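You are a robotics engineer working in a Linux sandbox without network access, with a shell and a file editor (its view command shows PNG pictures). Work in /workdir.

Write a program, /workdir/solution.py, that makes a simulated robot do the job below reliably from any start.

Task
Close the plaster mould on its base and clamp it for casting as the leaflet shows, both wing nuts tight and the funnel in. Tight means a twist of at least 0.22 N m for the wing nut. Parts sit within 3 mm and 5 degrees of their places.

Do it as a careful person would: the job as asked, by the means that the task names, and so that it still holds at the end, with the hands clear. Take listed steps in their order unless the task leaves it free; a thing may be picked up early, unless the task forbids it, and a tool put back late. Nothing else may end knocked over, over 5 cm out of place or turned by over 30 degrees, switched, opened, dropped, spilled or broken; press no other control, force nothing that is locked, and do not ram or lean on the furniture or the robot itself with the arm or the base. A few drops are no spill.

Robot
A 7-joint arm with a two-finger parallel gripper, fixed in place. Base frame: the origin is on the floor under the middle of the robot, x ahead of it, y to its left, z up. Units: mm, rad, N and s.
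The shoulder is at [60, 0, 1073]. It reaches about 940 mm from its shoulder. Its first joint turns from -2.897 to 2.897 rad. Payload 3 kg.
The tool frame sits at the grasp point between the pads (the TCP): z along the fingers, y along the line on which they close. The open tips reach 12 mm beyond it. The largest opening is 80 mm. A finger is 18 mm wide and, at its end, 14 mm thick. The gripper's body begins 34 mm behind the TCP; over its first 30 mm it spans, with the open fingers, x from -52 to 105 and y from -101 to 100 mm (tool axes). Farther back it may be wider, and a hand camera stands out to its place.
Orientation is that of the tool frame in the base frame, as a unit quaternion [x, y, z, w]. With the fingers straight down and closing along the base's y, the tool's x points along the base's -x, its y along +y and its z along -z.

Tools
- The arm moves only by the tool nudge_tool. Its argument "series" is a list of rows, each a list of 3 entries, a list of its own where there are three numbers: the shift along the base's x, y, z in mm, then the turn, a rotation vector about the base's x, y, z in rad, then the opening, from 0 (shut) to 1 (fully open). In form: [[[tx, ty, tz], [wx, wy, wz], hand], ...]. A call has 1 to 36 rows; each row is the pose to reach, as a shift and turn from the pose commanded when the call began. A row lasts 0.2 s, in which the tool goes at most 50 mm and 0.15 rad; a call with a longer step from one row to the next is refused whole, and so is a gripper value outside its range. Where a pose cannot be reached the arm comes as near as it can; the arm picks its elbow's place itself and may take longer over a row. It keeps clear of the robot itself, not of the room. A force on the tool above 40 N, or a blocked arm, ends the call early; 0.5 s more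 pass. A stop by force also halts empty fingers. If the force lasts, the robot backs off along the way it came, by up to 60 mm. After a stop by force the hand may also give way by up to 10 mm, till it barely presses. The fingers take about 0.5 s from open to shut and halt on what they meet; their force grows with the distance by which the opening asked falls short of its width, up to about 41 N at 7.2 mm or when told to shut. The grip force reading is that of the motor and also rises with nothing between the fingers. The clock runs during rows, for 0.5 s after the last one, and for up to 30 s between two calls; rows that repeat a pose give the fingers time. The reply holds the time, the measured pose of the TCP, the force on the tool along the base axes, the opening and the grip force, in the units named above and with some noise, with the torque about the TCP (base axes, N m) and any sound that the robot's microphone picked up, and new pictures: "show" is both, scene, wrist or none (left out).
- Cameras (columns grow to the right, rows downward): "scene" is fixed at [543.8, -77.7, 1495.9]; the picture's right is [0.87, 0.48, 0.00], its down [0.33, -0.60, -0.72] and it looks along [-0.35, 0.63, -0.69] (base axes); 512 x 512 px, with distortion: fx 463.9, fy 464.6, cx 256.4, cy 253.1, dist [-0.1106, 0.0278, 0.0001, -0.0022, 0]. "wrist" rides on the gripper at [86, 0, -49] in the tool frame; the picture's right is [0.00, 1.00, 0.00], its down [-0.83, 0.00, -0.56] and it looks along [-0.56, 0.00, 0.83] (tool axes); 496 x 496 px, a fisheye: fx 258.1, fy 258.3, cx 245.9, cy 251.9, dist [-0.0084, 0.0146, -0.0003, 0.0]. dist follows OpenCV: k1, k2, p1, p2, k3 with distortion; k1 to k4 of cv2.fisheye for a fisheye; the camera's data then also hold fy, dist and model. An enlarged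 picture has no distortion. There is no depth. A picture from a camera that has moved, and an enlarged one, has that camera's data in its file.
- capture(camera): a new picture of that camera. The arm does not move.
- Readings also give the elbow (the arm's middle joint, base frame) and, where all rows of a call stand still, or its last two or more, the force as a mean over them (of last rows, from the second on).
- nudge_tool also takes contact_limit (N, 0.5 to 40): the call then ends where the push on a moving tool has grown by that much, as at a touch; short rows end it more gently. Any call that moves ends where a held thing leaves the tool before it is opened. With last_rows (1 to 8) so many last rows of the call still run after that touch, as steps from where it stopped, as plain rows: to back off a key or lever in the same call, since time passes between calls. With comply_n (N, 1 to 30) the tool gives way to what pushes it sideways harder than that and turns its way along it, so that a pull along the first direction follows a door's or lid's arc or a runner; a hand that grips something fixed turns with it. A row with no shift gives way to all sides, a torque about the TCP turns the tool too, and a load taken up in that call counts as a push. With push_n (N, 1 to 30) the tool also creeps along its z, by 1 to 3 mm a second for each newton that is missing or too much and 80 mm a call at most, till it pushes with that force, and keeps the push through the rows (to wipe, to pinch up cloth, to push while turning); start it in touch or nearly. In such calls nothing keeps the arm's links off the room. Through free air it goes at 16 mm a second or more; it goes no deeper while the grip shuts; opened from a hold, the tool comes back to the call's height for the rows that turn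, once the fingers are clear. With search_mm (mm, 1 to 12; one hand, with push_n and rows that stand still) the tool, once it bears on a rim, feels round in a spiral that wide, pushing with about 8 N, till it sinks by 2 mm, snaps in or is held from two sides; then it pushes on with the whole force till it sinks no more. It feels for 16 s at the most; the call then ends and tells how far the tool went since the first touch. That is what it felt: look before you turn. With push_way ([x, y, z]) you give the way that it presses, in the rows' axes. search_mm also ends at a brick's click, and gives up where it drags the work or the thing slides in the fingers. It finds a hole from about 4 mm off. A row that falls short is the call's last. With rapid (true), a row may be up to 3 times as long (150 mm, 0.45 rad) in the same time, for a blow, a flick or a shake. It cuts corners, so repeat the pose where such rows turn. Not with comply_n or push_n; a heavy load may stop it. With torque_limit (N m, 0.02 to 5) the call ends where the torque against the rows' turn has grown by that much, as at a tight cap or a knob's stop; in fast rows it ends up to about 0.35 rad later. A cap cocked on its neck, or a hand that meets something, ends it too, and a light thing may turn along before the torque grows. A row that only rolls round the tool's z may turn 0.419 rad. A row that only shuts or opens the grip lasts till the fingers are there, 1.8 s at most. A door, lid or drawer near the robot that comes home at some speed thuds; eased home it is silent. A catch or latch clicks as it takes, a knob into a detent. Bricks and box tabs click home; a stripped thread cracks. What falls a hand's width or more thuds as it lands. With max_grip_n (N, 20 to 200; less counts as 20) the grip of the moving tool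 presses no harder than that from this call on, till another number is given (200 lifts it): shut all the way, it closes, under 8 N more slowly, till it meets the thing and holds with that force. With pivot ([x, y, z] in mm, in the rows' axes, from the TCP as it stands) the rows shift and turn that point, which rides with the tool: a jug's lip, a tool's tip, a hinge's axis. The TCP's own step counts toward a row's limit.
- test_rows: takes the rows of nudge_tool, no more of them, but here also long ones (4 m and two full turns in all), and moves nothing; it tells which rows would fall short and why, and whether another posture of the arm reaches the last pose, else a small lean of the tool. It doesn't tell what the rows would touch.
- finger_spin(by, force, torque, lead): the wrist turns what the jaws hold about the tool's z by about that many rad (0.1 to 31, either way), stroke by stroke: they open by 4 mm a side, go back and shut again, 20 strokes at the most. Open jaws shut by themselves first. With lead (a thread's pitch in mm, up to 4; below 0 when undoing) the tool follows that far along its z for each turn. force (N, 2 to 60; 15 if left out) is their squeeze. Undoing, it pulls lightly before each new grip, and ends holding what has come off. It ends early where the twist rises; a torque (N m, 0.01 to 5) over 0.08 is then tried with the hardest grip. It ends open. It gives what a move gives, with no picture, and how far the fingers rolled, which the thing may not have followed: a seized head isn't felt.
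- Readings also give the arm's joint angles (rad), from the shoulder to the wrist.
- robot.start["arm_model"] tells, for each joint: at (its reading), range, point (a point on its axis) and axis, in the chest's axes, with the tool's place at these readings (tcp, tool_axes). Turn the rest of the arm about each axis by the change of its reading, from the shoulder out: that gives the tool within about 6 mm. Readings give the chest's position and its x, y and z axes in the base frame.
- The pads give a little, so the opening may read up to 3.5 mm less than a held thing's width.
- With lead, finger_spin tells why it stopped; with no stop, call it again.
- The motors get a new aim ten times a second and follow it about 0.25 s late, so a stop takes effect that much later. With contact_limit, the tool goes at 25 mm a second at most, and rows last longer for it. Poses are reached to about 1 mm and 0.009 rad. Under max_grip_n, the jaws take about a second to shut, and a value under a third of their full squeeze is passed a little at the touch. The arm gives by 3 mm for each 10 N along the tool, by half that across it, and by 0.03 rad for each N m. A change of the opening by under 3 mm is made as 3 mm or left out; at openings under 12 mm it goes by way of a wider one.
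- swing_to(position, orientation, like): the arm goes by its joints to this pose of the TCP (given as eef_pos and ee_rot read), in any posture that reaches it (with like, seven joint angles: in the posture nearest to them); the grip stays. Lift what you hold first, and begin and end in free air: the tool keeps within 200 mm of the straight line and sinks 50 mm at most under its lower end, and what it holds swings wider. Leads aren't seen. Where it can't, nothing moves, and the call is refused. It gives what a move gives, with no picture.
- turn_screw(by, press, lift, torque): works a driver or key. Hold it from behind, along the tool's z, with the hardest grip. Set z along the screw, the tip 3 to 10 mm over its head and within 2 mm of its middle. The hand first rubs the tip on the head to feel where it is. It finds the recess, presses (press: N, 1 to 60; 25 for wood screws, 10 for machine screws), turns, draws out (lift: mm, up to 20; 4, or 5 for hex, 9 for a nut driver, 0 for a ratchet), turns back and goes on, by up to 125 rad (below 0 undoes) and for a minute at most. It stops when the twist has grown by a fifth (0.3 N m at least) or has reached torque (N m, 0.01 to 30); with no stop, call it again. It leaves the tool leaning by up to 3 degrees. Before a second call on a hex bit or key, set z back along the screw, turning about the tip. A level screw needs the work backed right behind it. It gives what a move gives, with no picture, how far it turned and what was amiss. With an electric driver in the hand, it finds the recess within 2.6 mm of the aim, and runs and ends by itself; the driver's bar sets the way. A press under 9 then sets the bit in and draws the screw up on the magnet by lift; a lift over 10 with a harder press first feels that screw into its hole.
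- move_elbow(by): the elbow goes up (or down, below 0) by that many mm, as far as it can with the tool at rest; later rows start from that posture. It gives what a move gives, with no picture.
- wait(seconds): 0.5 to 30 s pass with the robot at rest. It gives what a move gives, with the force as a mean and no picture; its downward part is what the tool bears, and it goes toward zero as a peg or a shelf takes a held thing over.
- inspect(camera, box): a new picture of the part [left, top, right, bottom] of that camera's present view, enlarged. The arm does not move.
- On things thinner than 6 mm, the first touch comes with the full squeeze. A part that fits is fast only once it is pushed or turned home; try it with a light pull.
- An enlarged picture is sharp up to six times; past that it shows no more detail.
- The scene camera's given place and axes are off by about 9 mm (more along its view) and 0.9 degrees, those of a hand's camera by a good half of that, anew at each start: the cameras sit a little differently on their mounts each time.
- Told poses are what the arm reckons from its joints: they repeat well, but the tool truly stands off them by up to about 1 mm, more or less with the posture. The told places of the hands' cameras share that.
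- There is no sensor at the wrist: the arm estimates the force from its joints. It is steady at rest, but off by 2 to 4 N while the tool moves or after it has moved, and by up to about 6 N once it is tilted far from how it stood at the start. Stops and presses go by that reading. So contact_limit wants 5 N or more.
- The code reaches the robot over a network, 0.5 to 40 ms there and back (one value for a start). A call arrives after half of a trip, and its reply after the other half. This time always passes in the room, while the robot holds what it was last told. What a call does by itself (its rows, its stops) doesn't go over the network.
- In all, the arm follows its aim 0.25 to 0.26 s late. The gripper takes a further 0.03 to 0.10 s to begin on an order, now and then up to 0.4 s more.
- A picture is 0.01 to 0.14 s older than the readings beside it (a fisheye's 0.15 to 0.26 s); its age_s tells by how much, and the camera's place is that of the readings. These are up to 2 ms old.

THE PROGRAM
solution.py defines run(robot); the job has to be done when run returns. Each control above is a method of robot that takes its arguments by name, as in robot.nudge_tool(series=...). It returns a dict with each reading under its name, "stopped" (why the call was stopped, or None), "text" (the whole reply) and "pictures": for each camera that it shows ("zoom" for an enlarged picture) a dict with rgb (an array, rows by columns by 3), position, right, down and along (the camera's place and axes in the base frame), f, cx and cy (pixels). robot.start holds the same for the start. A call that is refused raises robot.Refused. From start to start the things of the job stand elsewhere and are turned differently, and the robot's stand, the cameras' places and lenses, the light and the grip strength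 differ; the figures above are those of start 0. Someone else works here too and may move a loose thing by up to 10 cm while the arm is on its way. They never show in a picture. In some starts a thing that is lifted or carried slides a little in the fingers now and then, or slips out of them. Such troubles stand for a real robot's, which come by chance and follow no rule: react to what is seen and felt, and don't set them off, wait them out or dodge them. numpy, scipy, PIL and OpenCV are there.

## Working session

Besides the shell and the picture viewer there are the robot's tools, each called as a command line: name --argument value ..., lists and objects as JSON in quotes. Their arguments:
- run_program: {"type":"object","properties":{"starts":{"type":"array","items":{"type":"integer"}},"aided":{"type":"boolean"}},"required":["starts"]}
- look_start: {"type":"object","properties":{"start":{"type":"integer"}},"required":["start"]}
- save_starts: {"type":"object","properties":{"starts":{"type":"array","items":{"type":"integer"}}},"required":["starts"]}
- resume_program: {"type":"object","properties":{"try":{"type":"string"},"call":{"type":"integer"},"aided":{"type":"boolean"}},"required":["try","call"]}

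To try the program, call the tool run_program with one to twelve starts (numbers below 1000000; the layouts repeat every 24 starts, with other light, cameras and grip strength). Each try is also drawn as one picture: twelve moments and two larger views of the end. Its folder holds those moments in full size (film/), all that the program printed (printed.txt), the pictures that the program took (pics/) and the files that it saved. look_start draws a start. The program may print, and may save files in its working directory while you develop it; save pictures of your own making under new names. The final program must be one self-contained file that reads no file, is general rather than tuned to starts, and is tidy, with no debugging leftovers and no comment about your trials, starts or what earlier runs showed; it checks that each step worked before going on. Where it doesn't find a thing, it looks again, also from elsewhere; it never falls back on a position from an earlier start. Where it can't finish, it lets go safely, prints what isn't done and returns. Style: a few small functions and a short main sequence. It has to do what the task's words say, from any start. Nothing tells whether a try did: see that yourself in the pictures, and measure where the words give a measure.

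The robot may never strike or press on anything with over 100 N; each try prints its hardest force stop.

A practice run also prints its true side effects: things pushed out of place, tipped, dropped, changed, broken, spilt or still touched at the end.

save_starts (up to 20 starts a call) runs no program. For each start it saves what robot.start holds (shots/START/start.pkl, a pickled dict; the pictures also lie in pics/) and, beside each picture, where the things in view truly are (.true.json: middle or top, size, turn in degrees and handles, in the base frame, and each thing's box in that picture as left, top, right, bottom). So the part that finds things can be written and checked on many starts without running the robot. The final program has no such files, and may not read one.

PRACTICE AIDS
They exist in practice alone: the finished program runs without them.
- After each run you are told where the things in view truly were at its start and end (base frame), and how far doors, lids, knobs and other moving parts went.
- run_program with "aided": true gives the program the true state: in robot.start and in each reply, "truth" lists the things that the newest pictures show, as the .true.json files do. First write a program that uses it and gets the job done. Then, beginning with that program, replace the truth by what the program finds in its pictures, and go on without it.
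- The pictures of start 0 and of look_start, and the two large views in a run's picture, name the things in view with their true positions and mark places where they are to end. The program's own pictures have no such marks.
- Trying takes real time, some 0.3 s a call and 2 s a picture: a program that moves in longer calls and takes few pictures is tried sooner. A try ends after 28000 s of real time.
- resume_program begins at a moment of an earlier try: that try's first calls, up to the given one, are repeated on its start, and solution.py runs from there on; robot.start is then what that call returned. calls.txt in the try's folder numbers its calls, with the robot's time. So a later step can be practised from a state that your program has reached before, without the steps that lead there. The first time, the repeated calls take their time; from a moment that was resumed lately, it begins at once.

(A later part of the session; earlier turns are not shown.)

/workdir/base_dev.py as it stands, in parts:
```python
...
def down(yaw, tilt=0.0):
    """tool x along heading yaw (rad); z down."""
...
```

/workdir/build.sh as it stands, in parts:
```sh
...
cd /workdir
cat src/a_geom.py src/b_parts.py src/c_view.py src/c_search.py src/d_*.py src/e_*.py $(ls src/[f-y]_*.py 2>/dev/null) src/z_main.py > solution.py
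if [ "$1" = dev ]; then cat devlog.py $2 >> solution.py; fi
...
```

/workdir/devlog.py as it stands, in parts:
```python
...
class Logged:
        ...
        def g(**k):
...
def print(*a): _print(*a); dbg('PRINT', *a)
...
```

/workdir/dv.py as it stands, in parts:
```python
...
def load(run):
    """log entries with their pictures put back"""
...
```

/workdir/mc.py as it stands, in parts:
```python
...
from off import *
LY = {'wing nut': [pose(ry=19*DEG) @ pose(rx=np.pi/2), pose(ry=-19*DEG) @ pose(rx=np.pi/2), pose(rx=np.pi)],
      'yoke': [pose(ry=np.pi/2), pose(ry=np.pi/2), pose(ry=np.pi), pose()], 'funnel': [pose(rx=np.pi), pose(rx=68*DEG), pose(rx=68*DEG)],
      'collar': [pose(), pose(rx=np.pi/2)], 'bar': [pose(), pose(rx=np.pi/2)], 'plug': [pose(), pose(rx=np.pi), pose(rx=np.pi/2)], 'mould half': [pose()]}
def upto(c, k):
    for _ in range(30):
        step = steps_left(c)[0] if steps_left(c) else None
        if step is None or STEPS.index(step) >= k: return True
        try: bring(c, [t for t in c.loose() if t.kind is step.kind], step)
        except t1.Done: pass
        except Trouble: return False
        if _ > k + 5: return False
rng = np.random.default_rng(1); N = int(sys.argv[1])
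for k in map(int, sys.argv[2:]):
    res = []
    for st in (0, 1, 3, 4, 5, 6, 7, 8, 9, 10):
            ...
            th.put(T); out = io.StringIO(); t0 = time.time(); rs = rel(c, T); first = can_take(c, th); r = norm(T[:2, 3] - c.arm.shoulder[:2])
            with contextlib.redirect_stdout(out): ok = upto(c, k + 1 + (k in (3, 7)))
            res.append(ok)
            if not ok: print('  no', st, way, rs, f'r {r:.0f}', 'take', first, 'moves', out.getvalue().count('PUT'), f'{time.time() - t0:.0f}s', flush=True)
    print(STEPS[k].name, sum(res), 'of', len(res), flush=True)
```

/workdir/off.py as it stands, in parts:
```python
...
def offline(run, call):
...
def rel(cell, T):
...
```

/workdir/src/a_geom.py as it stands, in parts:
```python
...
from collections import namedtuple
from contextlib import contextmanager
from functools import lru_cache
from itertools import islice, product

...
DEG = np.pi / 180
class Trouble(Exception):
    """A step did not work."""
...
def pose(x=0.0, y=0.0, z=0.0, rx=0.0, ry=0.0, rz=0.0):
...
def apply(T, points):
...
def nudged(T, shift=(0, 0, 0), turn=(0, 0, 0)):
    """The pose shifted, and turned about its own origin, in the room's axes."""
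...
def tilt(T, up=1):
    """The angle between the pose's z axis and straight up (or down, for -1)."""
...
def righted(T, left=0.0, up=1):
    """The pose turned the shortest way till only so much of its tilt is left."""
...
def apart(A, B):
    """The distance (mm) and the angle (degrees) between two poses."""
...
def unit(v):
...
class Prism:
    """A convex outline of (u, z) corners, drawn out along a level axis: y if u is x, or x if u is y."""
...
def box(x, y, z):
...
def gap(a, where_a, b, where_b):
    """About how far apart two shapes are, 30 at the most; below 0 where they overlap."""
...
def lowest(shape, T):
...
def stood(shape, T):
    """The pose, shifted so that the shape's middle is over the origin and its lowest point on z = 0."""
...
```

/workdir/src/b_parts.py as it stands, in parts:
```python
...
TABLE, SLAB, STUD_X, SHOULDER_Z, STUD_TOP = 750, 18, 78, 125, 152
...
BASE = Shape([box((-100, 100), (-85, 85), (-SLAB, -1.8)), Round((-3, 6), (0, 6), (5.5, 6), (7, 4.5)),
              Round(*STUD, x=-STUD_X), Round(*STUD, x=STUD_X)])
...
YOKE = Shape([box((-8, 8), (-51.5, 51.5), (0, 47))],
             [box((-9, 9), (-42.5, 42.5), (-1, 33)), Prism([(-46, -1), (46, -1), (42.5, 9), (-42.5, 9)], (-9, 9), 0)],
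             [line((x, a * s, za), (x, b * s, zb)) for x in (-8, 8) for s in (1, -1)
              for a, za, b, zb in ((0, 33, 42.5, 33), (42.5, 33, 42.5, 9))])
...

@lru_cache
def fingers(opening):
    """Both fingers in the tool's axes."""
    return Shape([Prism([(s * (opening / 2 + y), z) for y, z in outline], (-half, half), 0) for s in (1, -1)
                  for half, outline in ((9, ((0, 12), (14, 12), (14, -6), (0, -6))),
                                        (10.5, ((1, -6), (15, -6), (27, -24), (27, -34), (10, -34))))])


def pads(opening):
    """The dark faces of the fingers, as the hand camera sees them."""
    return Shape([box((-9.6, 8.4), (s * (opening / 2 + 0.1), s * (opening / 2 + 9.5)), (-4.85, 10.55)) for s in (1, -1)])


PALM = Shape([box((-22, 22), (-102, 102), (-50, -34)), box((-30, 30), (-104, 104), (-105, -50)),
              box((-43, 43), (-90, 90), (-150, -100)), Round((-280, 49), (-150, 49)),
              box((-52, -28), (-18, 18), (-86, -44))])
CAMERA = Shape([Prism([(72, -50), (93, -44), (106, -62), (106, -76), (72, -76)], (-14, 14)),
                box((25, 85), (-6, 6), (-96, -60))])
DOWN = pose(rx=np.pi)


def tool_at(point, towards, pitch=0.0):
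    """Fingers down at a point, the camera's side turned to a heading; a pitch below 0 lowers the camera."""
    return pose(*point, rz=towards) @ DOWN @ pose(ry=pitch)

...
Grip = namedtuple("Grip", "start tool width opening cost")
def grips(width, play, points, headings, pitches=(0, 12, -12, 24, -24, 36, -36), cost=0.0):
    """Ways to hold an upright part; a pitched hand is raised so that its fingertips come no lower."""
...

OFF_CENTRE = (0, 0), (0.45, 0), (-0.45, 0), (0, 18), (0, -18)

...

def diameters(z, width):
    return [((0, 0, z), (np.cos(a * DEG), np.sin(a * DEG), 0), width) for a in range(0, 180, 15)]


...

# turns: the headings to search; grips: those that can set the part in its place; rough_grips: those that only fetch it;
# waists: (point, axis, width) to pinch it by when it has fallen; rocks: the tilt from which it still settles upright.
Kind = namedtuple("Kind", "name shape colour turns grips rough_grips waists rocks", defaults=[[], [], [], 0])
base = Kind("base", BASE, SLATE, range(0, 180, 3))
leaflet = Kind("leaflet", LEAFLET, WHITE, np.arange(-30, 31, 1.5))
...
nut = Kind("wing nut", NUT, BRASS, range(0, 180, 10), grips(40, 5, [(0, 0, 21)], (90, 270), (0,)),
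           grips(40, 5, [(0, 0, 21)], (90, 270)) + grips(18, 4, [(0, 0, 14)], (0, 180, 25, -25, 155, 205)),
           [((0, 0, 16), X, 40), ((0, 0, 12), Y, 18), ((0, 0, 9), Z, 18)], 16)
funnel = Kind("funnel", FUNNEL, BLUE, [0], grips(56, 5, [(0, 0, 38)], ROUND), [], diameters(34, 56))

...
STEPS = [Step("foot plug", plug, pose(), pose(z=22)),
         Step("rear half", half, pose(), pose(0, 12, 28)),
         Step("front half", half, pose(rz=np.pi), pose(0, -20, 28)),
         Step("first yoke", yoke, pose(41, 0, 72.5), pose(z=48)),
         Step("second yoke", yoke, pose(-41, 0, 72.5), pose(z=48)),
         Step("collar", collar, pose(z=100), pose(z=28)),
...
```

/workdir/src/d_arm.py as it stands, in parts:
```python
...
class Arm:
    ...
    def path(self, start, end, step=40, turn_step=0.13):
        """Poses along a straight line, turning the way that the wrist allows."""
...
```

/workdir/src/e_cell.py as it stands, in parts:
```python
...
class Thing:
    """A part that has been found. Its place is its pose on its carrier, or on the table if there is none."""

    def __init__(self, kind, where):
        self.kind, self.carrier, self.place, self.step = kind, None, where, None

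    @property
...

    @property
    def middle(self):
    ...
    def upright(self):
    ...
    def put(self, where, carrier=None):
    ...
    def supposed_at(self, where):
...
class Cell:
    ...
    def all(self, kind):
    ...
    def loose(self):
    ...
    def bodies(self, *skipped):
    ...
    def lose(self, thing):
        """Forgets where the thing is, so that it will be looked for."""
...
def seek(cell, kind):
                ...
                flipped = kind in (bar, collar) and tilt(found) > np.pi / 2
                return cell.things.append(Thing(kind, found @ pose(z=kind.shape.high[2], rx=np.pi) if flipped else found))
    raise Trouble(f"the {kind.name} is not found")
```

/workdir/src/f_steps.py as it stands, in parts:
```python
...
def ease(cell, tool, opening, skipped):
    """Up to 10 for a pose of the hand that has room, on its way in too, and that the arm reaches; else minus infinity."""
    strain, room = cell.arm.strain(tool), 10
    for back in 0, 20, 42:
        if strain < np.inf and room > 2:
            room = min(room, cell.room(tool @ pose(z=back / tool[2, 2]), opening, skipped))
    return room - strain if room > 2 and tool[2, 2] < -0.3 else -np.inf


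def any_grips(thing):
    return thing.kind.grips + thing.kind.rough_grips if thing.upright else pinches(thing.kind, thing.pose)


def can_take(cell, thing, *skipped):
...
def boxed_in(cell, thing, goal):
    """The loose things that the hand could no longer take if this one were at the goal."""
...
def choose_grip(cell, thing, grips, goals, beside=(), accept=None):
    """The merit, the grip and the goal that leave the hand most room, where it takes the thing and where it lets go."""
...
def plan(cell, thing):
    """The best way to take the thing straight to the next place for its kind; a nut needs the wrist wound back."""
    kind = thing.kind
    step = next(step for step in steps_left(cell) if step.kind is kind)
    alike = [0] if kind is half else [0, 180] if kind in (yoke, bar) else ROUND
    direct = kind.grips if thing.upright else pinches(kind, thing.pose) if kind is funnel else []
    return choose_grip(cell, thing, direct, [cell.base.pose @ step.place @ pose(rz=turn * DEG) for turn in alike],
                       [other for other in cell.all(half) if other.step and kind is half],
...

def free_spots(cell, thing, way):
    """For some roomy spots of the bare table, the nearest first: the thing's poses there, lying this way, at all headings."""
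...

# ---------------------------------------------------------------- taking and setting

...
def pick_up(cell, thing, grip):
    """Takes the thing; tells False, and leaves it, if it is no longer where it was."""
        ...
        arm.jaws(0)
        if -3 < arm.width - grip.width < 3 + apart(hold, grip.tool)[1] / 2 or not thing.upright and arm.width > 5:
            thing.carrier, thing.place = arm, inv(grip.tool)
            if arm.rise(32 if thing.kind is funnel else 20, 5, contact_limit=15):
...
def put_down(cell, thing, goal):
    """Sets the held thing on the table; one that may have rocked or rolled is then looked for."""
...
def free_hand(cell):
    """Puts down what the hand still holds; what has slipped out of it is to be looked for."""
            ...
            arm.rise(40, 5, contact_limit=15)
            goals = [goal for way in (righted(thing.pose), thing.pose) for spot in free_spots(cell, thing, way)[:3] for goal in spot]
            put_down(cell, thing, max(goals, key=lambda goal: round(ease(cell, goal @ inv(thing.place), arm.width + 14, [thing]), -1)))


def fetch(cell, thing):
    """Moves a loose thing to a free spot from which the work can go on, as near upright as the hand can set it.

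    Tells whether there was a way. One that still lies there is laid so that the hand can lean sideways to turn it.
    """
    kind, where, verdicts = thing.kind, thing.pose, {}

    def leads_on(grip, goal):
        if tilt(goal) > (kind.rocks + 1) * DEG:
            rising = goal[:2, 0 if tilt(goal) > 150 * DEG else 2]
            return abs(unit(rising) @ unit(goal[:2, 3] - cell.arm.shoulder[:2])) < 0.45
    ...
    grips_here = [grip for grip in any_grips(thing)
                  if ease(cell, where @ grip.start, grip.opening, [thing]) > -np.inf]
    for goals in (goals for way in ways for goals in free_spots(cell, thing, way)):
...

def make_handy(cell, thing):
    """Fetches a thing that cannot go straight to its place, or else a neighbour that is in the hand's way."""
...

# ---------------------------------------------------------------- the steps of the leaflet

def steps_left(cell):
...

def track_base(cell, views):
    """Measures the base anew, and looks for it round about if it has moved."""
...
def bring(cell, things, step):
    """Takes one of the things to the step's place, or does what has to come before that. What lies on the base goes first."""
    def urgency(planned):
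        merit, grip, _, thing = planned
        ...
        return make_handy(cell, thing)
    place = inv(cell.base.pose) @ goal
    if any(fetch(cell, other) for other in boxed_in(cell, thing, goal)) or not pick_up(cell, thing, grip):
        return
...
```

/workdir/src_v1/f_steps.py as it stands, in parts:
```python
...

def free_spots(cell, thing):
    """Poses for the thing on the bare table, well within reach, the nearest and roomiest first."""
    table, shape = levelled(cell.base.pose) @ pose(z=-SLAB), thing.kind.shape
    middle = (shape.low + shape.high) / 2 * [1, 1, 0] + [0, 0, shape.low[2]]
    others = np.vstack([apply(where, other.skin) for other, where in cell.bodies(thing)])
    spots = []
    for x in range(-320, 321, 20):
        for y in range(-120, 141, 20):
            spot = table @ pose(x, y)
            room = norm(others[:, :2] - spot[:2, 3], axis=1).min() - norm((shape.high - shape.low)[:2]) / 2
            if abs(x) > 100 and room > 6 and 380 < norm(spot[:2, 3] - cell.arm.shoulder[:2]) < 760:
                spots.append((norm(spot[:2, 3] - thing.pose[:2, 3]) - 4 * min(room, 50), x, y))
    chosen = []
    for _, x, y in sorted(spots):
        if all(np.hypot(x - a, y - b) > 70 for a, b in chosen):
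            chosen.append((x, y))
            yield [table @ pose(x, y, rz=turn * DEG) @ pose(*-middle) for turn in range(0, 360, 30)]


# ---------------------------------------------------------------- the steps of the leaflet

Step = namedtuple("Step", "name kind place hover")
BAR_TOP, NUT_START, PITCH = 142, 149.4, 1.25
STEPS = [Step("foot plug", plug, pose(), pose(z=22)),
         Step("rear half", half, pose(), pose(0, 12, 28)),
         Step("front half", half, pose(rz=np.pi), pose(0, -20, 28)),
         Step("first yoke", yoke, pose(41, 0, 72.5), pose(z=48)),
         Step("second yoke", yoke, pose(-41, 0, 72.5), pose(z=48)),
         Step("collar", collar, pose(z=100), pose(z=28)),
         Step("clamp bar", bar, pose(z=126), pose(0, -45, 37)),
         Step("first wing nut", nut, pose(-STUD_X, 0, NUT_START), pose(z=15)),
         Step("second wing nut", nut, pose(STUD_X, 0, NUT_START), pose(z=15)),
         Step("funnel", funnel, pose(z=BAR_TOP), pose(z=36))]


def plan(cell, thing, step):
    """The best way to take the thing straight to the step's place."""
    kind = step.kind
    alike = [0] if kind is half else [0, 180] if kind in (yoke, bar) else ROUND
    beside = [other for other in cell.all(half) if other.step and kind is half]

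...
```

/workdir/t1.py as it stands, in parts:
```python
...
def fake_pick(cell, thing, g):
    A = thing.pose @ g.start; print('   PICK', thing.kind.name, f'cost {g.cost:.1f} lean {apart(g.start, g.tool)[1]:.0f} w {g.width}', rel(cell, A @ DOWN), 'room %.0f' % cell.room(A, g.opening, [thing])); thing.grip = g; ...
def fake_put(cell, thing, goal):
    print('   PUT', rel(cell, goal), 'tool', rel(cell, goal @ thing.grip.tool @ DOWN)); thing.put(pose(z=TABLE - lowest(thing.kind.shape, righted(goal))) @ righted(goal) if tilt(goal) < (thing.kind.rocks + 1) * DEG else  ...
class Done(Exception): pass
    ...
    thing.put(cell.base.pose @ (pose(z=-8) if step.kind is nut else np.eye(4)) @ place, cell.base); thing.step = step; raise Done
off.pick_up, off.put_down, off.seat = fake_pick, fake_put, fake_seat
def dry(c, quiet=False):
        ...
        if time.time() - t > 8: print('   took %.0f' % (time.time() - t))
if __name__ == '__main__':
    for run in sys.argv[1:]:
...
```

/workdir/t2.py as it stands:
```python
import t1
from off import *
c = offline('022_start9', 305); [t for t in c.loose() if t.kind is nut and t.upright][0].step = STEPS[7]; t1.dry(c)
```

```bash
cd /workdir && python3 - <<'E'
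p='src/a_geom.py'; s=open(p).read()
s=s.replace("from contextlib import contextmanager\n","from contextlib import contextmanager\nfrom dataclasses import dataclass\n")
open(p,'w').write(s)
p='src/b_parts.py'; s=open(p).read()
a=s.index('OFF_CENTRE ='); b=s.index('def diameters')
s=s[:a]+'''@lru_cache
def pinches(kind, up):
    """Ways to hold a fallen part, given which way is up in its axes: across each waist that is about level, at any pitch."""
    where = pose(0, 0, 0, *Rotation.align_vectors([Z], [up])[0].as_rotvec())
    found, floor = [], lowest(kind.shape, where)
    for point, axis, width in kind.waists:
        across = where[:3, :3] @ axis
        slope, level = np.arcsin(np.clip(across[2], -1, 1)), unit(across * [1, 1, 0])
        leans = {0, round(slope, 1)} if abs(slope) < 0.5 else ()
        off_centre = (0, 0), (0.45, 0), (-0.45, 0), (0, 18), (0, -18)
        for side, lean, pitch, (skew, aside) in product((1, -1), leans, range(-35, 56, 10), off_centre):
            opening = min(78, round(width + 14 + 28 * abs(skew) + 2 * abs(aside)))
            tool = tool_at(apply(where, point), np.arctan2(level[1], level[0]) + side * np.pi / 2, pitch * DEG)
            tool = nudged(tool, turn=lean * np.cross(level, Z))
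            lift = max(0, floor + 1.2 - lowest(fingers(opening), tool))
            start = inv(where) @ nudged(tool, aside * level + lift * Z, skew * Z)
            hand = [(PALM, start), (CAMERA, start)] + [(fingers(opening), start @ pose(z=-back)) for back in (0, 12)]
            if lift < 9 and all(gap(*part, kind.shape, np.eye(4)) > 1 for part in hand):
                cost = abs(pitch) / 25 + lift / 6 + 4 * abs(slope) + 4 * abs(slope - lean) + 12 * abs(skew) + abs(aside) / 4
                found.append(Grip(start, inv(where) @ pose(z=lift) @ tool, width, opening, cost))
    return found


'''+s[b:]
a=s.index('# turns: the headings'); b=s.index('base = Kind(')
s=s[:a]+'''
@dataclass(eq=False)
class Kind:
    name: str
    shape: Shape
    colour: tuple
    turns: list             # the headings that are searched
    grips: list = ()        # those that can set the part in its place
    rough_grips: list = ()  # those that can only fetch it
    waists: list = ()       # (point, axis, width) to pinch it by when it has fallen over
    rocks: float = 0        # the tilt from which it still settles upright


'''+s[b:]
open(p,'w').write(s)

p='src/f_steps.py'; s=open(p).read()
s=s.replace('''    strain, room = cell.arm.strain(tool), 10
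    for back in 0, 20, 42:
        if strain < np.inf and room > 2:
            room = min(room, cell.room(tool @ pose(z=back / tool[2, 2]), opening, skipped))
    return room - strain if room > 2 and tool[2, 2] < -0.3 else -np.inf
''','''    if tool[2, 2] > -0.3 or min(lowest(PALM, tool), lowest(CAMERA, tool)) < TABLE + 2:
        return -np.inf
    strain, room = cell.arm.strain(tool), 10
    for back in 0, 20, 42:
        if strain < np.inf and room > 2:
            room = min(room, cell.room(tool @ pose(z=back / tool[2, 2]), opening, skipped))
    return room - strain if room > 2 else -np.inf
''')
s=s.replace("else pinches(thing.kind, thing.pose)","else pinches(thing.kind, tuple(thing.pose[2, :3].round(2)))")
s=s.replace("pinches(kind, thing.pose) if kind is funnel","any_grips(thing) if kind is funnel")
a=s.index('def free_spots'); b=s.index('# ---------------------------------------------------------------- taking and setting')
s=s[:a]+'''def free_spots(cell, thing):
    """Some spots of the bare table, near and roomy ones first; a thing that has to be turned up needs more room."""
    table, shape = righted(cell.base.pose) @ pose(z=-SLAB), thing.kind.shape
    others = np.vstack([apply(where, other.skin)[:, :2] for other, where in cell.bodies(thing)])
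    spots, chosen = [], []
    for x, y in product(range(-320, 321, 20), range(-120, 141, 20)):
        spot = apply(table, (x, y, 0))
        room = norm(others - spot[:2], axis=1).min() - norm((shape.high - shape.low)[:2]) / 2
        if abs(x) > 100 and room > 6 and 380 < norm(spot[:2] - cell.arm.shoulder[:2]) < (760 if thing.upright else 720):
            spots.append((norm(spot[:2] - thing.middle[:2]) - 4 * min(room, 50 if thing.upright else 130), spot))
    for _, spot in sorted(spots, key=lambda rated: rated[0]):
        if len(chosen) < 6 and all(norm(spot - other) > 70 for other in chosen):
            chosen.append(spot)
    return chosen


def laid(shape, way, spot):
    """The shape's poses on a spot, lying this way, at all headings."""
    return [pose(*spot, rz=turn * DEG) @ stood(shape, way) for turn in range(0, 360, 30)]


def turned_up(thing):
    """Ways to let go of a fallen thing that are a step nearer to upright."""
    if tilt(thing.pose) > 150 * DEG:
        return [thing.pose @ pose(ry=turn * DEG) for turn in (90, -90, 80, -80)]
    return [righted(thing.pose, share * thing.kind.rocks * DEG) for share in (0, 0.5, 1) if thing.kind.rocks]


def next_move(cell, thing, ways, spots):
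    """A grip and a goal that lay the thing in one of the ways on one of the spots, so that the work can go on; or None."""
    kind, verdicts = thing.kind, {}

    def leads_on(_, goal):
        if goal.tobytes() not in verdicts:
            settles = tilt(goal) < (kind.rocks + 1) * DEG
            with thing.supposed_at(pose(*spot) @ stood(kind.shape, righted(goal)) if settles else goal):
                handy = plan(cell, thing)[0] > (10 if settles else 0) and not boxed_in(cell, thing, thing.pose)
                verdicts[goal.tobytes()] = handy or not settles and next_move(cell, thing, turned_up(thing), [spot])
        return verdicts[goal.tobytes()]

    grips_here = [grip for grip in any_grips(thing) if ease(cell, thing.pose @ grip.start, grip.opening, [thing]) > 0]
    for way, spot in product(ways, spots):
        _, grip, goal = choose_grip(cell, thing, grips_here, laid(kind.shape, way, spot), accept=leads_on)
        if grip:
            return grip, goal
    return None


'''+s[b:]
a=s.index('def fetch('); b=s.index('def make_handy')
s=s[:a]+'''def fetch(cell, thing):
    """Moves a loose thing to a free spot, as near upright as the hand can set it; tells whether there was a way."""
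    ways = [righted(thing.pose)] if thing.upright else turned_up(thing) + [thing.pose]
    move = next_move(cell, thing, ways, free_spots(cell, thing))
    if move and pick_up(cell, thing, move[0]):
        put_down(cell, thing, move[1])
    return move is not None


'''+s[b:]
s=s.replace('''            goals = [goal for way in (righted(thing.pose), thing.pose) for spot in free_spots(cell, thing, way)[:3] for goal in spot]
''','''            goals = [goal for way, spot in product((righted(thing.pose), thing.pose), free_spots(cell, thing)[:3])
                     for goal in laid(thing.kind.shape, way, spot)]
''')
s=s.replace("[thing]) > 0]","[thing]) > -np.inf]")
open(p,'w').write(s)
s=open('mc.py').read().replace("pose(ry=-19*DEG) @ pose(rx=np.pi/2), pose(rx=np.pi)]","pose(ry=-19*DEG) @ pose(rx=np.pi/2), pose()]").replace("        snap =","        if STEPS[k] not in steps_left(c) or len(steps_left(c)) > 10 - k + 1: print('  skip', st); continue\n        snap =").replace("step = steps_left(c)[0] if","step = steps_left(c)[0] if").replace("if _ > k + 5: return False","if _ > (k + 5 if k0 is None else 5): return False").replace("def upto(c, k):","def upto(c, k, k0=None):").replace("(k in (3, 7)))","(k in (3, 7)), 1)")
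open('mc.py','w').write(s)
s=open('t1.py').read().replace("range(30)","range(18)"); open('t1.py','w').write(s)
E
time python3 t2.py | head -8
```

```text
   PICK wing nut cost 8.7 lean 0 w 40 [-150.5   47.1   -4.1] yaw 25.4 tilt 15.1 room 9
   PUT [249.6  -4.9  -9. ] yaw -64.6 tilt 89.9 tool [264.1   1.9  -2.8] yaw 25.4 tilt 15.1
   PICK wing nut cost 4.7 lean 0 w 40 [264.1   1.9  -2.1] yaw 25.5 tilt 24.9 room 18
   PUT [263.2  -0.2 -15.5] yaw 67.5 tilt 16.0 tool [265.4  -0.4   1.8] yaw 175.5 tilt 49.0
   PICK wing nut cost 0.0 lean 0 w 40 [263.2  -0.3   2. ] yaw -23.1 tilt 0.0 room 30
   PICK funnel cost 0.0 lean 0 w 56 [-274.1  -17.2   50.5] yaw -150.6 tilt 0.0 room 30
real	0m13.016s
user	0m13.073s
sys	0m0.060s
```

```bash
cd /workdir && sed -i 's/((0, 0, 9), Z, 18)\], 16)/((0, 0, 9), Z, 18)], 24)/' src/b_parts.py && (timeout 540 python3 mc.py 4 7 > mc7.txt 2>&1 &  timeout 540 python3 mc.py 2 9 3 > mc9.txt 2>&1; wait); cat mc7.txt mc9.txt
```

```text
  no 0 1 [-135.9  -55.    -9.9] yaw -12.6 tilt 90.0 r 626 take False moves 1 9s
  no 0 2 [-116.6  -71.8  -18.9] yaw 122.7 tilt 0.0 r 601 take False moves 0 12s
  no 1 1 [-137.4    4.    -9.2] yaw 15.8 tilt 90.0 r 642 take False moves 0 5s
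  no 1 2 [-125.8    4.   -18.2] yaw 121.3 tilt 0.0 r 638 take False moves 0 1s
Traceback (most recent call last):
  File "/workdir/mc.py", line 26, in <module>
    th = max((t for t in c.loose() if t.kind is step.kind), key=lambda t: plan(c, t)[0]); a, b = th.middle, (c.base.pose @ step.place)[:3, 3]
ValueError: max() iterable argument is empty
  no 1 0 [-219.3 -123.4   21.8] yaw -53.9 tilt 180.0 r 571 take False moves 0 0s
Traceback (most recent call last):
  File "/workdir/mc.py", line 26, in <module>
    th = max((t for t in c.loose() if t.kind is step.kind), key=lambda t: plan(c, t)[0]); a, b = th.middle, (c.base.pose @ step.place)[:3, 3]
ValueError: max() iterable argument is empty
```

```bash
cd /workdir && cat > t3.py <<'E'
from off import *
for st in (3, 4):
    run = f'018_start{st}'; S = pickle.load(open(f'runs/{run}/states.pkl', 'rb')); call = min(k_ for k_, s in S.items() if s and len(s['things']) == 13)
    c = offline(run, call); print(call, [(t.kind.name, t.step and t.step.name) for t in c.things])
E
python3 t3.py; sed -n 20,28p mc.py
```

```text
19 [('base', None), ('leaflet', None), ('bar', None), ('rest', None), ('mould half', None), ('mould half', None), ('yoke', None), ('yoke', None), ('collar', None), ('plug', None), ('funnel', None), ('wing nut', None), ('wing nut', None)]
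19 [('base', None), ('leaflet', None), ('bar', None), ('rest', None), ('mould half', None), ('mould half', None), ('yoke', None), ('yoke', None), ('collar', None), ('plug', None), ('funnel', None), ('wing nut', None), ('wing nut', None)]
        c = offline(run, call)
        with contextlib.redirect_stdout(io.StringIO()): upto(c, k)
        if STEPS[k] not in steps_left(c) or len(steps_left(c)) > 10 - k + 1: print('  skip', st); continue
        snap = [(t.carrier, t.place, t.step) for t in c.things]; step = STEPS[k]
        for n in range(N):
            for t, s in zip(c.things, snap): t.carrier, t.place, t.step = s
            th = max((t for t in c.loose() if t.kind is step.kind), key=lambda t: plan(c, t)[0]); a, b = th.middle, (c.base.pose @ step.place)[:3, 3]
            while True:
                way = rng.integers(len(LY[th.kind.name])); p = a + rng.random() * (b - a) + rng.normal(0, 45, 3); L = stood(th.kind.shape, pose(rz=rng.random() * 6.28) @ LY[th.kind.name][way])
```

```bash
cd /workdir && python3 - <<'E'
s=open('mc.py').read()
s=s.replace("snap = [(t.carrier, t.place, t.step) for t in c.things];","snap = [(t.carrier, t.place, t.step) for t in c.things]; TH = list(c.things);").replace("            for t, s in zip(c.things, snap)","            c.things = list(TH)\n            for t, s in zip(c.things, snap)")
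s=s.replace("    return False\n","    return False\n")
open('mc.py','w').write(s)
p='src/f_steps.py'; s=open(p).read()
s=s.replace('''    return thing.kind.grips + thing.kind.rough_grips if thing.upright else pinches(thing.kind, tuple(thing.pose[2, :3].round(2)))
''','''    kind = thing.kind
    if thing.upright:
        return [*kind.grips, *kind.rough_grips, *(pinches(kind, (0, 0, 1)) if kind is nut else ())]
    return pinches(kind, tuple(thing.pose[2, :3].round(2)))
''')
open(p,'w').write(s)
E
(timeout 560 python3 mc.py 4 7 > mc7.txt 2>&1 &  timeout 560 python3 mc.py 2 9 3 > mc9.txt 2>&1; wait); cat mc7.txt mc9.txt
```

```text
  no 0 1 [-135.9  -55.    -9.9] yaw -12.6 tilt 90.0 r 626 take False moves 1 11s
  no 1 1 [-137.4    4.    -9.2] yaw 15.8 tilt 90.0 r 642 take False moves 0 6s
  no 1 2 [-131.2    2.7  -18.2] yaw 121.3 tilt 0.0 r 639 take False moves 0 6s
  no 1 1 [-122.3 -115.4   -9.2] yaw 137.5 tilt 90.0 r 527 take False moves 0 5s
  no 3 0 [-128.    25.5   -9.5] yaw 32.0 tilt 90.0 r 675 take False moves 1 12s
  no 3 2 [-291.8   22.2  -18.5] yaw 163.0 tilt 0.0 r 737 take False moves 1 6s
  no 3 2 [-122.4   -0.2  -18.5] yaw -159.0 tilt 0.0 r 649 take False moves 1 14s
  no 4 0 [-73.3 -61.8   8.2] yaw 120.5 tilt 90.0 r 575 take False moves 7 62s
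  no 4 1 [-59.5 -69.6   8.2] yaw 125.2 tilt 90.0 r 563 take False moves 7 61s
  no 4 0 [-116.3  -17.5   -8.1] yaw -51.3 tilt 90.0 r 634 take False moves 1 12s
  skip 6
  no 7 2 [-128.6   -8.4  -18. ] yaw -81.5 tilt 0.0 r 721 take False moves 0 7s
  no 9 2 [-119.3   -4.8  -19.6] yaw -94.1 tilt 0.0 r 721 take False moves 0 7s
  no 1 0 [-219.3 -123.4   21.8] yaw -53.9 tilt 180.0 r 571 take False moves 0 1s
  no 3 0 [-132.9   18.4   21.5] yaw -6.6 tilt 180.0 r 670 take False moves 0 0s
/workdir/off.py:17: RuntimeWarning: invalid value encountered in arccos
  return f'{D[:3, 3]} yaw {heading(D) / DEG:.1f} tilt {np.degrees(np.arccos(min(1, D[2, 2]))):.1f}'
  no 4 0 [-262.9  -77.1   22.9] yaw -152.6 tilt nan r 664 take False moves 0 0s
  skip 6
  no 7 0 [-216.6   39.3   22. ] yaw -24.8 tilt nan r 798 take False moves 0 0s
  no 8 0 [-261.   -78.7   22.3] yaw 171.2 tilt nan r 661 take False moves 0 0s
  no 10 0 [-243.5 -107.1   21.9] yaw 27.1 tilt nan r 598 take False moves 0 0s
funnel 12 of 18
```

```bash
cd /workdir && cat > t3.py <<'E'
import t1, io, contextlib
from off import *
def upto(c, k):
    for _ in range(30):
        step = steps_left(c)[0]
        if STEPS.index(step) >= k: return _
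        try: bring(c, [t for t in c.loose() if t.kind is step.kind], step)
        except t1.Done: pass
rng = np.random.default_rng(0)
for st, pts in ((1, [(-131, 3), (-122, -115), (-118, -40)]), (3, [(-122, 0), (-292, 22)]), (4, [(-73, -62), (-116, -17)]), (9, [(-119, -5)])):
    c = offline(f'018_start{st}', min(k for k, s in pickle.load(open(f'runs/018_start{st}/states.pkl', 'rb')).items() if s and len(s['things']) == 13))
    with contextlib.redirect_stdout(io.StringIO()): upto(c, 7)
    print(st, [(t.kind.name[:4], rel(c, t.pose)[:-9]) for t in c.things if t.kind in (rest, funnel)], 'sh', rel(c, pose(*c.arm.shoulder))[:22])
    for x, y in pts:
        z = 0 if abs(x) < 100 and abs(y) < 85 else -18; ok = []
        for _ in range(2500):
            h, p, l = rng.uniform(0, 360), rng.uniform(-40, 65), rng.uniform(-22, 22)
            T = c.base.pose @ tool_at((x, y, z + 16), h * DEG, p * DEG) @ pose(rx=l * DEG)
            if ease(c, T, 30, c.all(nut)) > -99: ok.append((h, p, l))
        ok = np.array(ok); print('  ', x, y, len(ok), *(ok[np.argsort(abs(ok[:, 2]))[:7]].round().astype(int) if len(ok) else ''))
E
python3 t3.py
```

```text
1 [('rest', '[-214.4  -70.5  -18. ] yaw 13.2'), ('funn', '[-263.   -81.6   12. ] yaw 13.2')] sh [ 113.4 -587.2  304.8]
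   -131 3 27 [39 19 -5] [315  14   5] [ 45  25 -10] [207 -16  12] [ 21  29 -12] [208 -14  12] [ 28  31 -12]
   -122 -115 445 [234  -9   0] [272 -25   0] [241  -1   0] [245  11   0] [58 11  0] [266   7   0] [56 31  0]
   -118 -40 0
3 [('rest', '[-245.9   -9.4  -18. ] yaw 0.4'), ('funn', '[-295.5  -10.    12. ] yaw 0.4')] sh [  68.9 -620.1  304.4]
   -122 0 0
   -292 22 0
4 [('rest', '[-251.   -15.1  -18. ] yaw 7.1'), ('funn', '[-300.4  -21.1   12. ] yaw 7.1')] sh [ 164.5 -585.8  305.9]
   -73 -62 42 [37 53  0] [ 6 62 -3] [14 60 -3] [17 52 -4] [272 -29   4] [16 62 -4] [353  62   4]
   -116 -17 0
9 [('rest', '[-226.5  -30.4  -18. ] yaw 164.4'), ('funn', '[-274.1  -16.8   12. ] yaw 164.4')] sh [ 113.1 -687.1  303.3]
   -119 -5 0
```

```bash
cd /workdir && python3 - <<'E'
p='src/b_parts.py'; s=open(p).read()
a=s.index('@lru_cache\ndef pinches'); b=s.index('def diameters')
s=s[:a]+'''def pinch(kind, where, waist, side, pitch, lean, skew=0.0, aside=0.0):
    """A grip across a waist of a part that lies anyhow; None if the waist is steep or the hand does not fit round it.

    The hand leans by a share of the waist's slope; it may also start askew and off centre.
    """
    point, axis, width = waist
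    across, opening = where[:3, :3] @ axis, min(78, round(width + 14 + 28 * abs(skew) + 2 * abs(aside)))
    slope, level = np.arcsin(np.clip(across[2], -1, 1)), unit(across * [1, 1, 0])
    if abs(slope) > 0.5:
        return None
    tool = tool_at(apply(where, point), np.arctan2(level[1], level[0]) + side * np.pi / 2, pitch * DEG)
    tool = nudged(tool, turn=lean * slope * np.cross(level, Z))
    lift = max(0, lowest(kind.shape, where) + 1.2 - lowest(fingers(opening), tool))
    start = inv(where) @ nudged(tool, aside * level + lift * Z, skew * Z)
    hand = [(PALM, start), (CAMERA, start)] + [(fingers(opening), start @ pose(z=-back)) for back in (0, 12)]
    if lift > 9 or any(gap(*part, kind.shape, np.eye(4)) < 1 for part in hand):
        return None
    cost = abs(pitch) / 25 + lift / 6 + 4 * abs(slope) * (2 - lean) + 6 * abs(skew) + abs(aside) / 8
    return Grip(start, inv(where) @ pose(z=lift) @ tool, width, opening, cost)


@lru_cache
def pinches(kind, up):
    """The plain ways to hold a fallen part, given which way is up in its own axes."""
    where = pose(0, 0, 0, *Rotation.align_vectors([Z], [up])[0].as_rotvec())
    found = (pinch(kind, where, waist, side, pitch, lean) for waist in kind.waists for side in (1, -1)
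             for pitch in range(-35, 56, 10) for lean in ((0, 1) if abs(np.dot(up, waist[1])) > 0.08 else (1,)))
    return [grip for grip in found if grip]


def odd_pinches(kind, where):
    """Many more ways to hold a part, for one that lies in a tight corner."""
    draws = np.random.default_rng(0).uniform([-40, 0, -0.8, -22], [62, 1, 0.8, 22], (5000, 4))
    found = (pinch(kind, where, *choice, *draw) for choice, draw in zip(cycle(product(kind.waists, (1, -1))), draws))
    return [grip for grip in found if grip]


'''+s[b:]
s=s.replace("diameters(34, 56))","diameters(34, 56) + diameters(-13, 17.5))")
s=s.replace('''           grips(40, 5, [(0, 0, 21)], (90, 270)) + grips(18, 4, [(0, 0, 14)], (0, 180, 25, -25, 155, 205)),''','''           grips(40, 5, [(0, 0, 21)], (90, 270)) + grips(18, 4, [(0, 0, 14)], (0, 180, 25, -25, 155, 205)),''')
open(p,'w').write(s)
p='src/a_geom.py'; s=open(p).read().replace("import islice, product","import cycle, islice, product"); open(p,'w').write(s)
p='src/f_steps.py'; s=open(p).read()
s=s.replace('''    if thing.upright:
        return [*kind.grips, *kind.rough_grips, *(pinches(kind, (0, 0, 1)) if kind is nut else ())]
    return pinches(kind, tuple(thing.pose[2, :3].round(2)))
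''','''    return [*kind.grips, *kind.rough_grips] if thing.upright else pinches(kind, tuple(thing.pose[2, :3].round(2)))
''')
s=s.replace('''        if -3 < arm.width - grip.width < 3 + apart(hold, grip.tool)[1] / 2 or not thing.upright and arm.width > 5:
''','''        if abs(arm.width - grip.width) < 3 or hold is not grip.tool and arm.width > 5:
''')
a=s.index('def make_handy'); b=s.index('# ---------------------------------------------------------------- the steps of')
s=s[:a]+'''def fish_out(cell, thing):
    """Takes a thing in whatever way the hand has room for, and puts it down in the open; tells whether there was a way."""
    rated = [(ease(cell, thing.pose @ grip.start, grip.opening, [thing]) - grip.cost, grip)
             for grip in odd_pinches(thing.kind, thing.pose)]
    merit, grip = max(rated, key=lambda pair: pair[0], default=(-np.inf, None))
    if merit > -np.inf and pick_up(cell, thing, grip):
        free_hand(cell)
    return merit > -np.inf


def make_handy(cell, thing):
    """Fetches a thing that cannot go straight to its place, or else a neighbour that is in the hand's way."""
    near = [other for other in cell.loose() if other is not thing and other.kind is not funnel
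            and norm(other.middle - thing.middle) < 220]
    if not (fetch(cell, thing) or any(fetch(cell, other) for other in near if can_take(cell, thing, other))
            or fish_out(cell, thing) or any(fetch(cell, other) for other in near)):
        cell.lose(thing)
        raise Trouble(f"there is no way to take the {thing.kind.name}")


'''+s[b:]
s=s.replace('''            goals = [goal for way, spot in product((righted(thing.pose), thing.pose), free_spots(cell, thing)[:3])
                     for goal in laid(thing.kind.shape, way, spot)]
''','''            ways = righted(thing.pose), thing.pose, righted(arm.pose, up=-1) @ thing.place
            goals = [goal for way, spot in product(ways, free_spots(cell, thing)[:3]) for goal in laid(thing.kind.shape, way, spot)]
''')
open(p,'w').write(s)
s=open('t1.py').read()
s=s.replace("off.pick_up, off.put_down, off.seat =","""def fake_free(cell):
    thing = cell.last; sp = free_spots(cell, thing)[0]; thing.put(pose(*sp) @ stood(thing.kind.shape, thing.pose)); print('   PUT (fished)', rel(cell, thing.pose))
off.free_hand = fake_free
off.pick_up, off.put_down, off.seat =""").replace("thing.grip = g;","thing.grip = g; cell.last = thing;")
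open('t1.py','w').write(s)
s=open('off.py').read().replace("np.arccos(min(1, D[2, 2]))","tilt(D)"); open('off.py','w').write(s)
s=open('mc.py').read().replace("(k + 5 if k0","(k + 9 if k0").replace("res.append(ok)","res.append(ok); fished += 'fished' in out.getvalue()").replace("res = []","res = []; fished = 0").replace("len(res), flush","len(res), 'fished', fished, flush"); open('mc.py','w').write(s)
E
(timeout 570 python3 mc.py 4 7 > mc7.txt 2>&1 &  timeout 570 python3 mc.py 2 9 3 > mc9.txt 2>&1; wait); cat mc7.txt mc9.txt
```

```text
  no 0 1 [-135.9  -55.    -9.9] yaw -12.6 tilt 90.0 r 626 take False moves 7 21s
  no 3 2 [-291.8   22.2  -18.5] yaw 163.0 tilt 0.0 r 737 take False moves 1 12s
  no 3 2 [-122.4   -0.2  -18.5] yaw -159.0 tilt 0.0 r 649 take False moves 1 18s
  skip 6
  no 8 2 [-119.8   -4.4  -17.7] yaw -94.3 tilt 0.0 r 648 take False moves 1 44s
  no 9 0 [-160.8   21.4  -10.6] yaw -42.5 tilt 90.0 r 760 take False moves 0 11s
  no 9 1 [-138.8   -3.9  -10.7] yaw 103.4 tilt 90.0 r 728 take False moves 0 13s
  skip 6
funnel 18 of 18 fished 1
  no 0 1 [ 183.  -130.3  -10.9] yaw 102.2 tilt 90.0 r 414 take False moves 6 26s
  no 1 0 [261.2 -63.9 -10.2] yaw -126.2 tilt 90.0 r 544 take False moves 6 34s
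  no 1 0 [ 157.7 -149.6  -10.2] yaw -58.8 tilt 90.0 r 440 take False moves 6 35s
  no 3 0 [240.3  95.6 -10.5] yaw 148.2 tilt 90.0 r 736 take False moves 6 27s
  no 4 2 [ 84.3 -63.8  46.2] yaw -34.5 tilt 180.0 r 528 take False moves 6 142s
  no 5 1 [163.8  37.2  -9.8] yaw -1.8 tilt 90.0 r 628 take False moves 6 25s
```

```bash
cd /workdir && cat > t3.py <<'E'
import t1, io, contextlib
from off import *
def upto(c, k):
    for _ in range(k + 8):
        step = steps_left(c)[0]
        if STEPS.index(step) >= k: return _
        try: bring(c, [t for t in c.loose() if t.kind is step.kind], step)
        except t1.Done: pass
def get(st): return offline(f'018_start{st}', min(k for k, s in pickle.load(open(f'runs/018_start{st}/states.pkl', 'rb')).items() if s and len(s['things']) == 13))
if __name__ == '__main__':
    G = pinches(yoke, (1, 0, 0)); print(len(G), sorted({(g.width, round(np.degrees(np.arccos(-g.tool[0, 2])))) for g in G}))
    G = pinches(yoke, (-1, 0, 0)); print(len(G))
    c = get(6)
    try: upto(c, 3)
    except Trouble as e: print(e)
E
python3 t3.py
```

```text
0 []
0
   PICK plug cost 0.0 lean 0 w 48 [-101.8 -143.3   -3.5] yaw 75.0 tilt 0.0 room 11
   PICK mould half cost 15.2 lean 26 w 42 [-244.5   88.3   69. ] yaw 29.9 tilt 26.0 room 20
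   PUT [161.8  30.5 -18. ] yaw -120.1 tilt 0.0 tool [191.5  39.9  69. ] yaw 59.9 tilt 0.0
   PICK mould half cost 0.0 lean 0 w 34 [183.5  18.   81.2] yaw -120.1 tilt 0.0 room 29
   PUT [161.8  30.5 -18. ] yaw -120.1 tilt 0.0 tool [183.5  18.   81. ] yaw -120.1 tilt 0.0
   PICK mould half cost 0.0 lean 0 w 34 [183.5  18.   81.2] yaw -120.1 tilt 0.0 room 29
   PUT [161.8  30.5 -18. ] yaw -120.1 tilt 0.0 tool [183.5  18.   81. ] yaw -120.1 tilt 0.0
   PICK mould half cost 0.0 lean 0 w 34 [183.5  18.   81.2] yaw -120.1 tilt 0.0 room 29
   PUT [161.8  30.5 -18. ] yaw -120.1 tilt 0.0 tool [183.5  18.   81. ] yaw -120.1 tilt 0.0
   PICK mould half cost 0.0 lean 0 w 34 [183.5  18.   81.2] yaw -120.1 tilt 0.0 room 29
   PUT [161.8  30.5 -18. ] yaw -120.1 tilt 0.0 tool [183.5  18.   81. ] yaw -120.1 tilt 0.0
   PICK mould half cost 0.0 lean 0 w 34 [183.5  18.   81.2] yaw -120.1 tilt 0.0 room 29
   PUT [161.8  30.5 -18. ] yaw -120.1 tilt 0.0 tool [183.5  18.   81. ] yaw -120.1 tilt 0.0
   PICK mould half cost 0.0 lean 0 w 34 [183.5  18.   81.2] yaw -120.1 tilt 0.0 room 29
   PUT [161.8  30.5 -18. ] yaw -120.1 tilt 0.0 tool [183.5  18.   81. ] yaw -120.1 tilt 0.0
   PICK mould half cost 0.0 lean 0 w 34 [183.5  18.   81.2] yaw -120.1 tilt 0.0 room 29
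   PUT [161.8  30.5 -18. ] yaw -120.1 tilt 0.0 tool [183.5  18.   81. ] yaw -120.1 tilt 0.0
   PICK mould half cost 0.0 lean 0 w 34 [183.5  18.   81.2] yaw -120.1 tilt 0.0 room 29
   PUT [161.8  30.5 -18. ] yaw -120.1 tilt 0.0 tool [183.5  18.   81. ] yaw -120.1 tilt 0.0
   PICK mould half cost 0.0 lean 0 w 34 [183.5  18.   81.2] yaw -120.1 tilt 0.0 room 29
   PUT [161.8  30.5 -18. ] yaw -120.1 tilt 0.0 tool [183.5  18.   81. ] yaw -120.1 tilt 0.0
```

```bash
cd /workdir && python3 - <<'E'
p='src/b_parts.py'; s=open(p).read()
s=s.replace("[box((-9, 9), (-42.5, 42.5), (-1, 33)), Prism([(-46, -1), (46, -1), (42.5, 9), (-42.5, 9)], (-9, 9), 0)]","[box((-20, 20), (-42.5, 42.5), (-12, 33)), Prism([(-46, -1), (46, -1), (42.5, 9), (-42.5, 9)], (-20, 20), 0)]")
open(p,'w').write(s)
E
cat > t4.py <<'E'
from t3 import *
print(len(YOKE.creases), len(YOKE.skin), YOKE.low, YOKE.high)
G = pinches(yoke, (1, 0, 0)); print(len(G), sorted({(g.width, round(np.degrees(np.arccos(-g.tool[0, 2])))) for g in G}))
c = get(6)
with contextlib.redirect_stdout(io.StringIO()):
    upto(c, 1); bring(c, c.all(half), STEPS[1])
for t in c.all(half):
    m, g, goal = plan(c, t); print(rel(c, t.pose), m, g and [o.kind.name + rel(c, o.pose) for o in boxed_in(c, t, goal)])
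E
python3 t4.py; python3 - <<'E'
import sys; sys.path.insert(0,'/workdir')
s=''.join(open(f'/workdir/src_v1/{f}').read() for f in ('a_geom.py','b_parts.py')); exec(s); print(len(YOKE.creases), len(YOKE.skin))
E
```

```text
264 182 [ -8.  -51.5   0. ] [ 8.  51.5 47. ]
92 [(9, 5), (9, 15), (9, 25), (9, 35), (9, 45), (9, 55), (14, 5), (14, 15), (14, 25), (14, 35), (14, 45)]
[161.8  30.5 -17.8] yaw -120.1 tilt 0.0 17.100000301276616 []
[256.9 111.  -18. ] yaw 155.0 tilt 0.0 -inf None
268 182
```

```bash
cd /workdir && python3 - <<'E'
p='src/e_cell.py'; s=open(p).read()
s=s.replace("self.kind, self.carrier, self.place, self.step = kind, None, where, None","self.kind, self.carrier, self.place, self.step, self.stops = kind, None, where, None, []")
s=s.replace('''or on the table if there is none."""''','''or on the table if there is none.

    Its step is the one it has served for, and its stops are the spots where it has been put down.
    """''')
s=s.replace('''                return cell.things.append(Thing(kind, found @ pose(z=kind.shape.high[2], rx=np.pi) if flipped else found))
''','''                cell.things.append(Thing(kind, found @ pose(z=kind.shape.high[2], rx=np.pi) if flipped else found))
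                return
''')
open(p,'w').write(s)
p='src/f_steps.py'; s=open(p).read()
s=s.replace("for other in chosen):\n            chosen.append(spot)","for other in chosen + thing.stops):\n            chosen.append(spot)")
s=s.replace('''    move = next_move(cell, thing, ways, free_spots(cell, thing))
    if move and pick_up(cell, thing, move[0]):
        put_down(cell, thing, move[1])
''','''    move = next_move(cell, thing, ways, free_spots(cell, thing)) if len(thing.stops) < 3 else None
    if move and pick_up(cell, thing, move[0]):
        put_down(cell, thing, move[1])
        thing.stops.append(np.append(thing.middle[:2], TABLE))
''')
a=s.index('def make_handy'); b=s.index('# ---------------------------------------------------------------- the steps of')
s=s[:a]+'''def make_way(cell, thing):
    """For a thing that cannot be fetched: moves a neighbour out of the hand's way, or fishes it out."""
    near = [other for other in cell.loose() if other is not thing and other.kind is not funnel
            and norm(other.middle - thing.middle) < 220]
    if not (any(fetch(cell, other) for other in near if can_take(cell, thing, other))
            or fish_out(cell, thing) or any(fetch(cell, other) for other in near)):
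        cell.lose(thing)
        raise Trouble(f"there is no way to take the {thing.kind.name}")


'''+s[b:]
a=s.index('    def urgency(planned)'); b=s.index('    place = inv(cell.base.pose) @ goal\n')
s=s[:a]+'''    plans = {thing: plan(cell, thing) for thing in things}
    thing = max(things, key=lambda thing: plans[thing][0] + 100 * on_base(cell, thing))
    _, grip, goal = plans[thing]
    if any(fetch(cell, other) for other in things
           if not plans[other][1] and (not grip or step.kind is half or on_base(cell, other))):
        return
    if not grip:
        return make_way(cell, thing)
'''+s[b:]
s=s.replace('''def track_base(''','''def on_base(cell, thing):
    return (abs(apply(inv(cell.base.pose), thing.middle)[:2]) < BASE.high[:2] + 15).all()


def track_base(''')
open(p,'w').write(s)
s=open('t1.py').read().replace("thing.put(pose(z=TABLE - lowest","thing.put(pose(z=TABLE - lowest"); open('t1.py','w').write(s)
E
python3 t1.py 018_start{0,1,3,4,5,6,7,8,9,10} 2>&1 | grep -v "cost [0-5]\." | cut -c1-110
```

```text
018_start0 23
   PICK mould half cost 9.0 lean 9 w 42 [-278.7   75.1   69. ] yaw -128.0 tilt 9.0 room 30
   PUT [163.5 132.9 -18. ] yaw -128.0 tilt 0.0 tool [165.8 101.9  69. ] yaw -128.0 tilt 0.0
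   took 9
   PUT [-200. -120.  -18.] yaw 163.9 tilt 0.0 tool [-200.  -120.     4.6] yaw 73.9 tilt 12.0
   PUT [-180. -120.  -18.] yaw 164.2 tilt 0.0 tool [-180. -120.    6.] yaw 74.2 tilt 36.0
018_start1 19
018_start3 19
   PUT [-160.  100.  -18.] yaw -0.0 tilt 0.0 tool [-160.   100.    -1.9] yaw 90.0 tilt 12.0
   PICK mould half cost 6.0 lean 0 w 42 [153.2  54.   69. ] yaw -90.1 tilt 0.0 room 17
   PUT [221.   19.9 -18. ] yaw 89.9 tilt 0.0 tool [200.1  43.   69. ] yaw -90.1 tilt 0.0
   PUT [-180. -100.  -18.] yaw 91.2 tilt 0.0 tool [-180.  -100.     5.6] yaw 1.2 tilt 24.0
018_start4 19
   PICK mould half cost 6.0 lean 0 w 42 [-246.5   80.3   69. ] yaw -26.8 tilt 0.0 room 28
   PUT [-209.5   61.3  -18. ] yaw -26.8 tilt 0.0 tool [-179.5   69.6   69. ] yaw -26.8 tilt 0.0
   PUT [-168.5 -137.6  -18. ] yaw 33.2 tilt 0.0 tool [-182.2 -116.7   81. ] yaw 33.2 tilt 0.0
   PICK bar cost 8.5 lean 0 w 38 [ -61.5 -136.9   -0.5] yaw 4.8 tilt 36.0 room 11
   PUT [-180. -100.  -18.] yaw 96.4 tilt 0.0 tool [-180.  -100.     5.6] yaw 6.4 tilt 24.0
018_start5 21
   PICK mould half cost 10.5 lean 0 w 42 [-257.4  119.7   72. ] yaw -16.8 tilt 36.0 room 30
   PUT [-326.1 -140.1  -18. ] yaw -16.8 tilt 0.0 tool [-298.  -126.7   72. ] yaw -16.8 tilt 36.0
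   PUT [322.1 160.9 -18. ] yaw 174.2 tilt 0.0 tool [319.6 136.   81. ] yaw -5.8 tilt 0.0
   PUT [-180. -100.  -18.] yaw -94.2 tilt 0.0 tool [-180.  -100.     5.6] yaw -4.2 tilt 24.0
018_start6 19
   PICK mould half cost 15.2 lean 26 w 42 [-244.5   88.3   69. ] yaw 29.9 tilt 26.0 room 20
   PUT [161.8  30.5 -18. ] yaw -120.1 tilt 0.0 tool [191.5  39.9  69. ] yaw 59.9 tilt 0.0
   PUT [-140. -120.  -18.] yaw -150.9 tilt 0.0 tool [-140.  -120.     5.6] yaw 119.1 tilt 24.0
018_start7 19
   PICK mould half cost 9.0 lean 0 w 42 [-230.1   76.8   71.6] yaw -60.7 tilt 24.0 room 19
   PUT [169.3  41.9 -18. ] yaw -30.7 tilt 0.0 tool [199.8  48.2  71.6] yaw -30.7 tilt 24.0
   PICK mould half cost 12.5 lean 18 w 42 [-30.5 134.4  69. ] yaw -167.2 tilt 18.0 room 26
   PUT [165.7 -24.6 -18. ] yaw -137.2 tilt 0.0 tool [196.9 -24.4  69. ] yaw -137.2 tilt 0.0
018_start8 19
   PUT [-200.3   74.7  -18. ] yaw -75.4 tilt 0.0 tool [-176.1   81.    81. ] yaw 104.6 tilt 0.0
   PICK plug cost 10.0 lean 9 w 48 [-297.1   84.8    3.1] yaw 75.0 tilt 25.5 room 3
   PUT [-320. -120.  -18.] yaw 0.0 tilt 0.0 tool [-320.  -120.     3.1] yaw 75.0 tilt 24.0
   PUT [-200.   80.  -18.] yaw 123.0 tilt 0.0 tool [-200.    80.     5.6] yaw 33.0 tilt 24.0
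018_start9 21
   PICK mould half cost 9.0 lean 9 w 42 [ 23.2 129.5  69. ] yaw -1.7 tilt 9.0 room 20
   PUT [319.4  19.  -18. ] yaw -1.7 tilt 0.0 tool [343.   39.3  69. ] yaw -1.7 tilt 0.0
   PICK mould half cost 9.0 lean 0 w 42 [-209.3   75.9   71.6] yaw -56.8 tilt 24.0 room 30
   PUT [-237.6 -131.5  -18. ] yaw -56.8 tilt 0.0 tool [-207.4 -139.2   71.6] yaw -56.8 tilt 24.0
018_start10 21
   PUT [-260. -100.  -18.] yaw 148.1 tilt 0.0 tool [-260. -100.    6.] yaw 58.1 tilt 36.0
   PUT [-200.  100.  -18.] yaw 116.3 tilt 0.0 tool [-200.   100.     4.6] yaw 26.3 tilt 12.0
```

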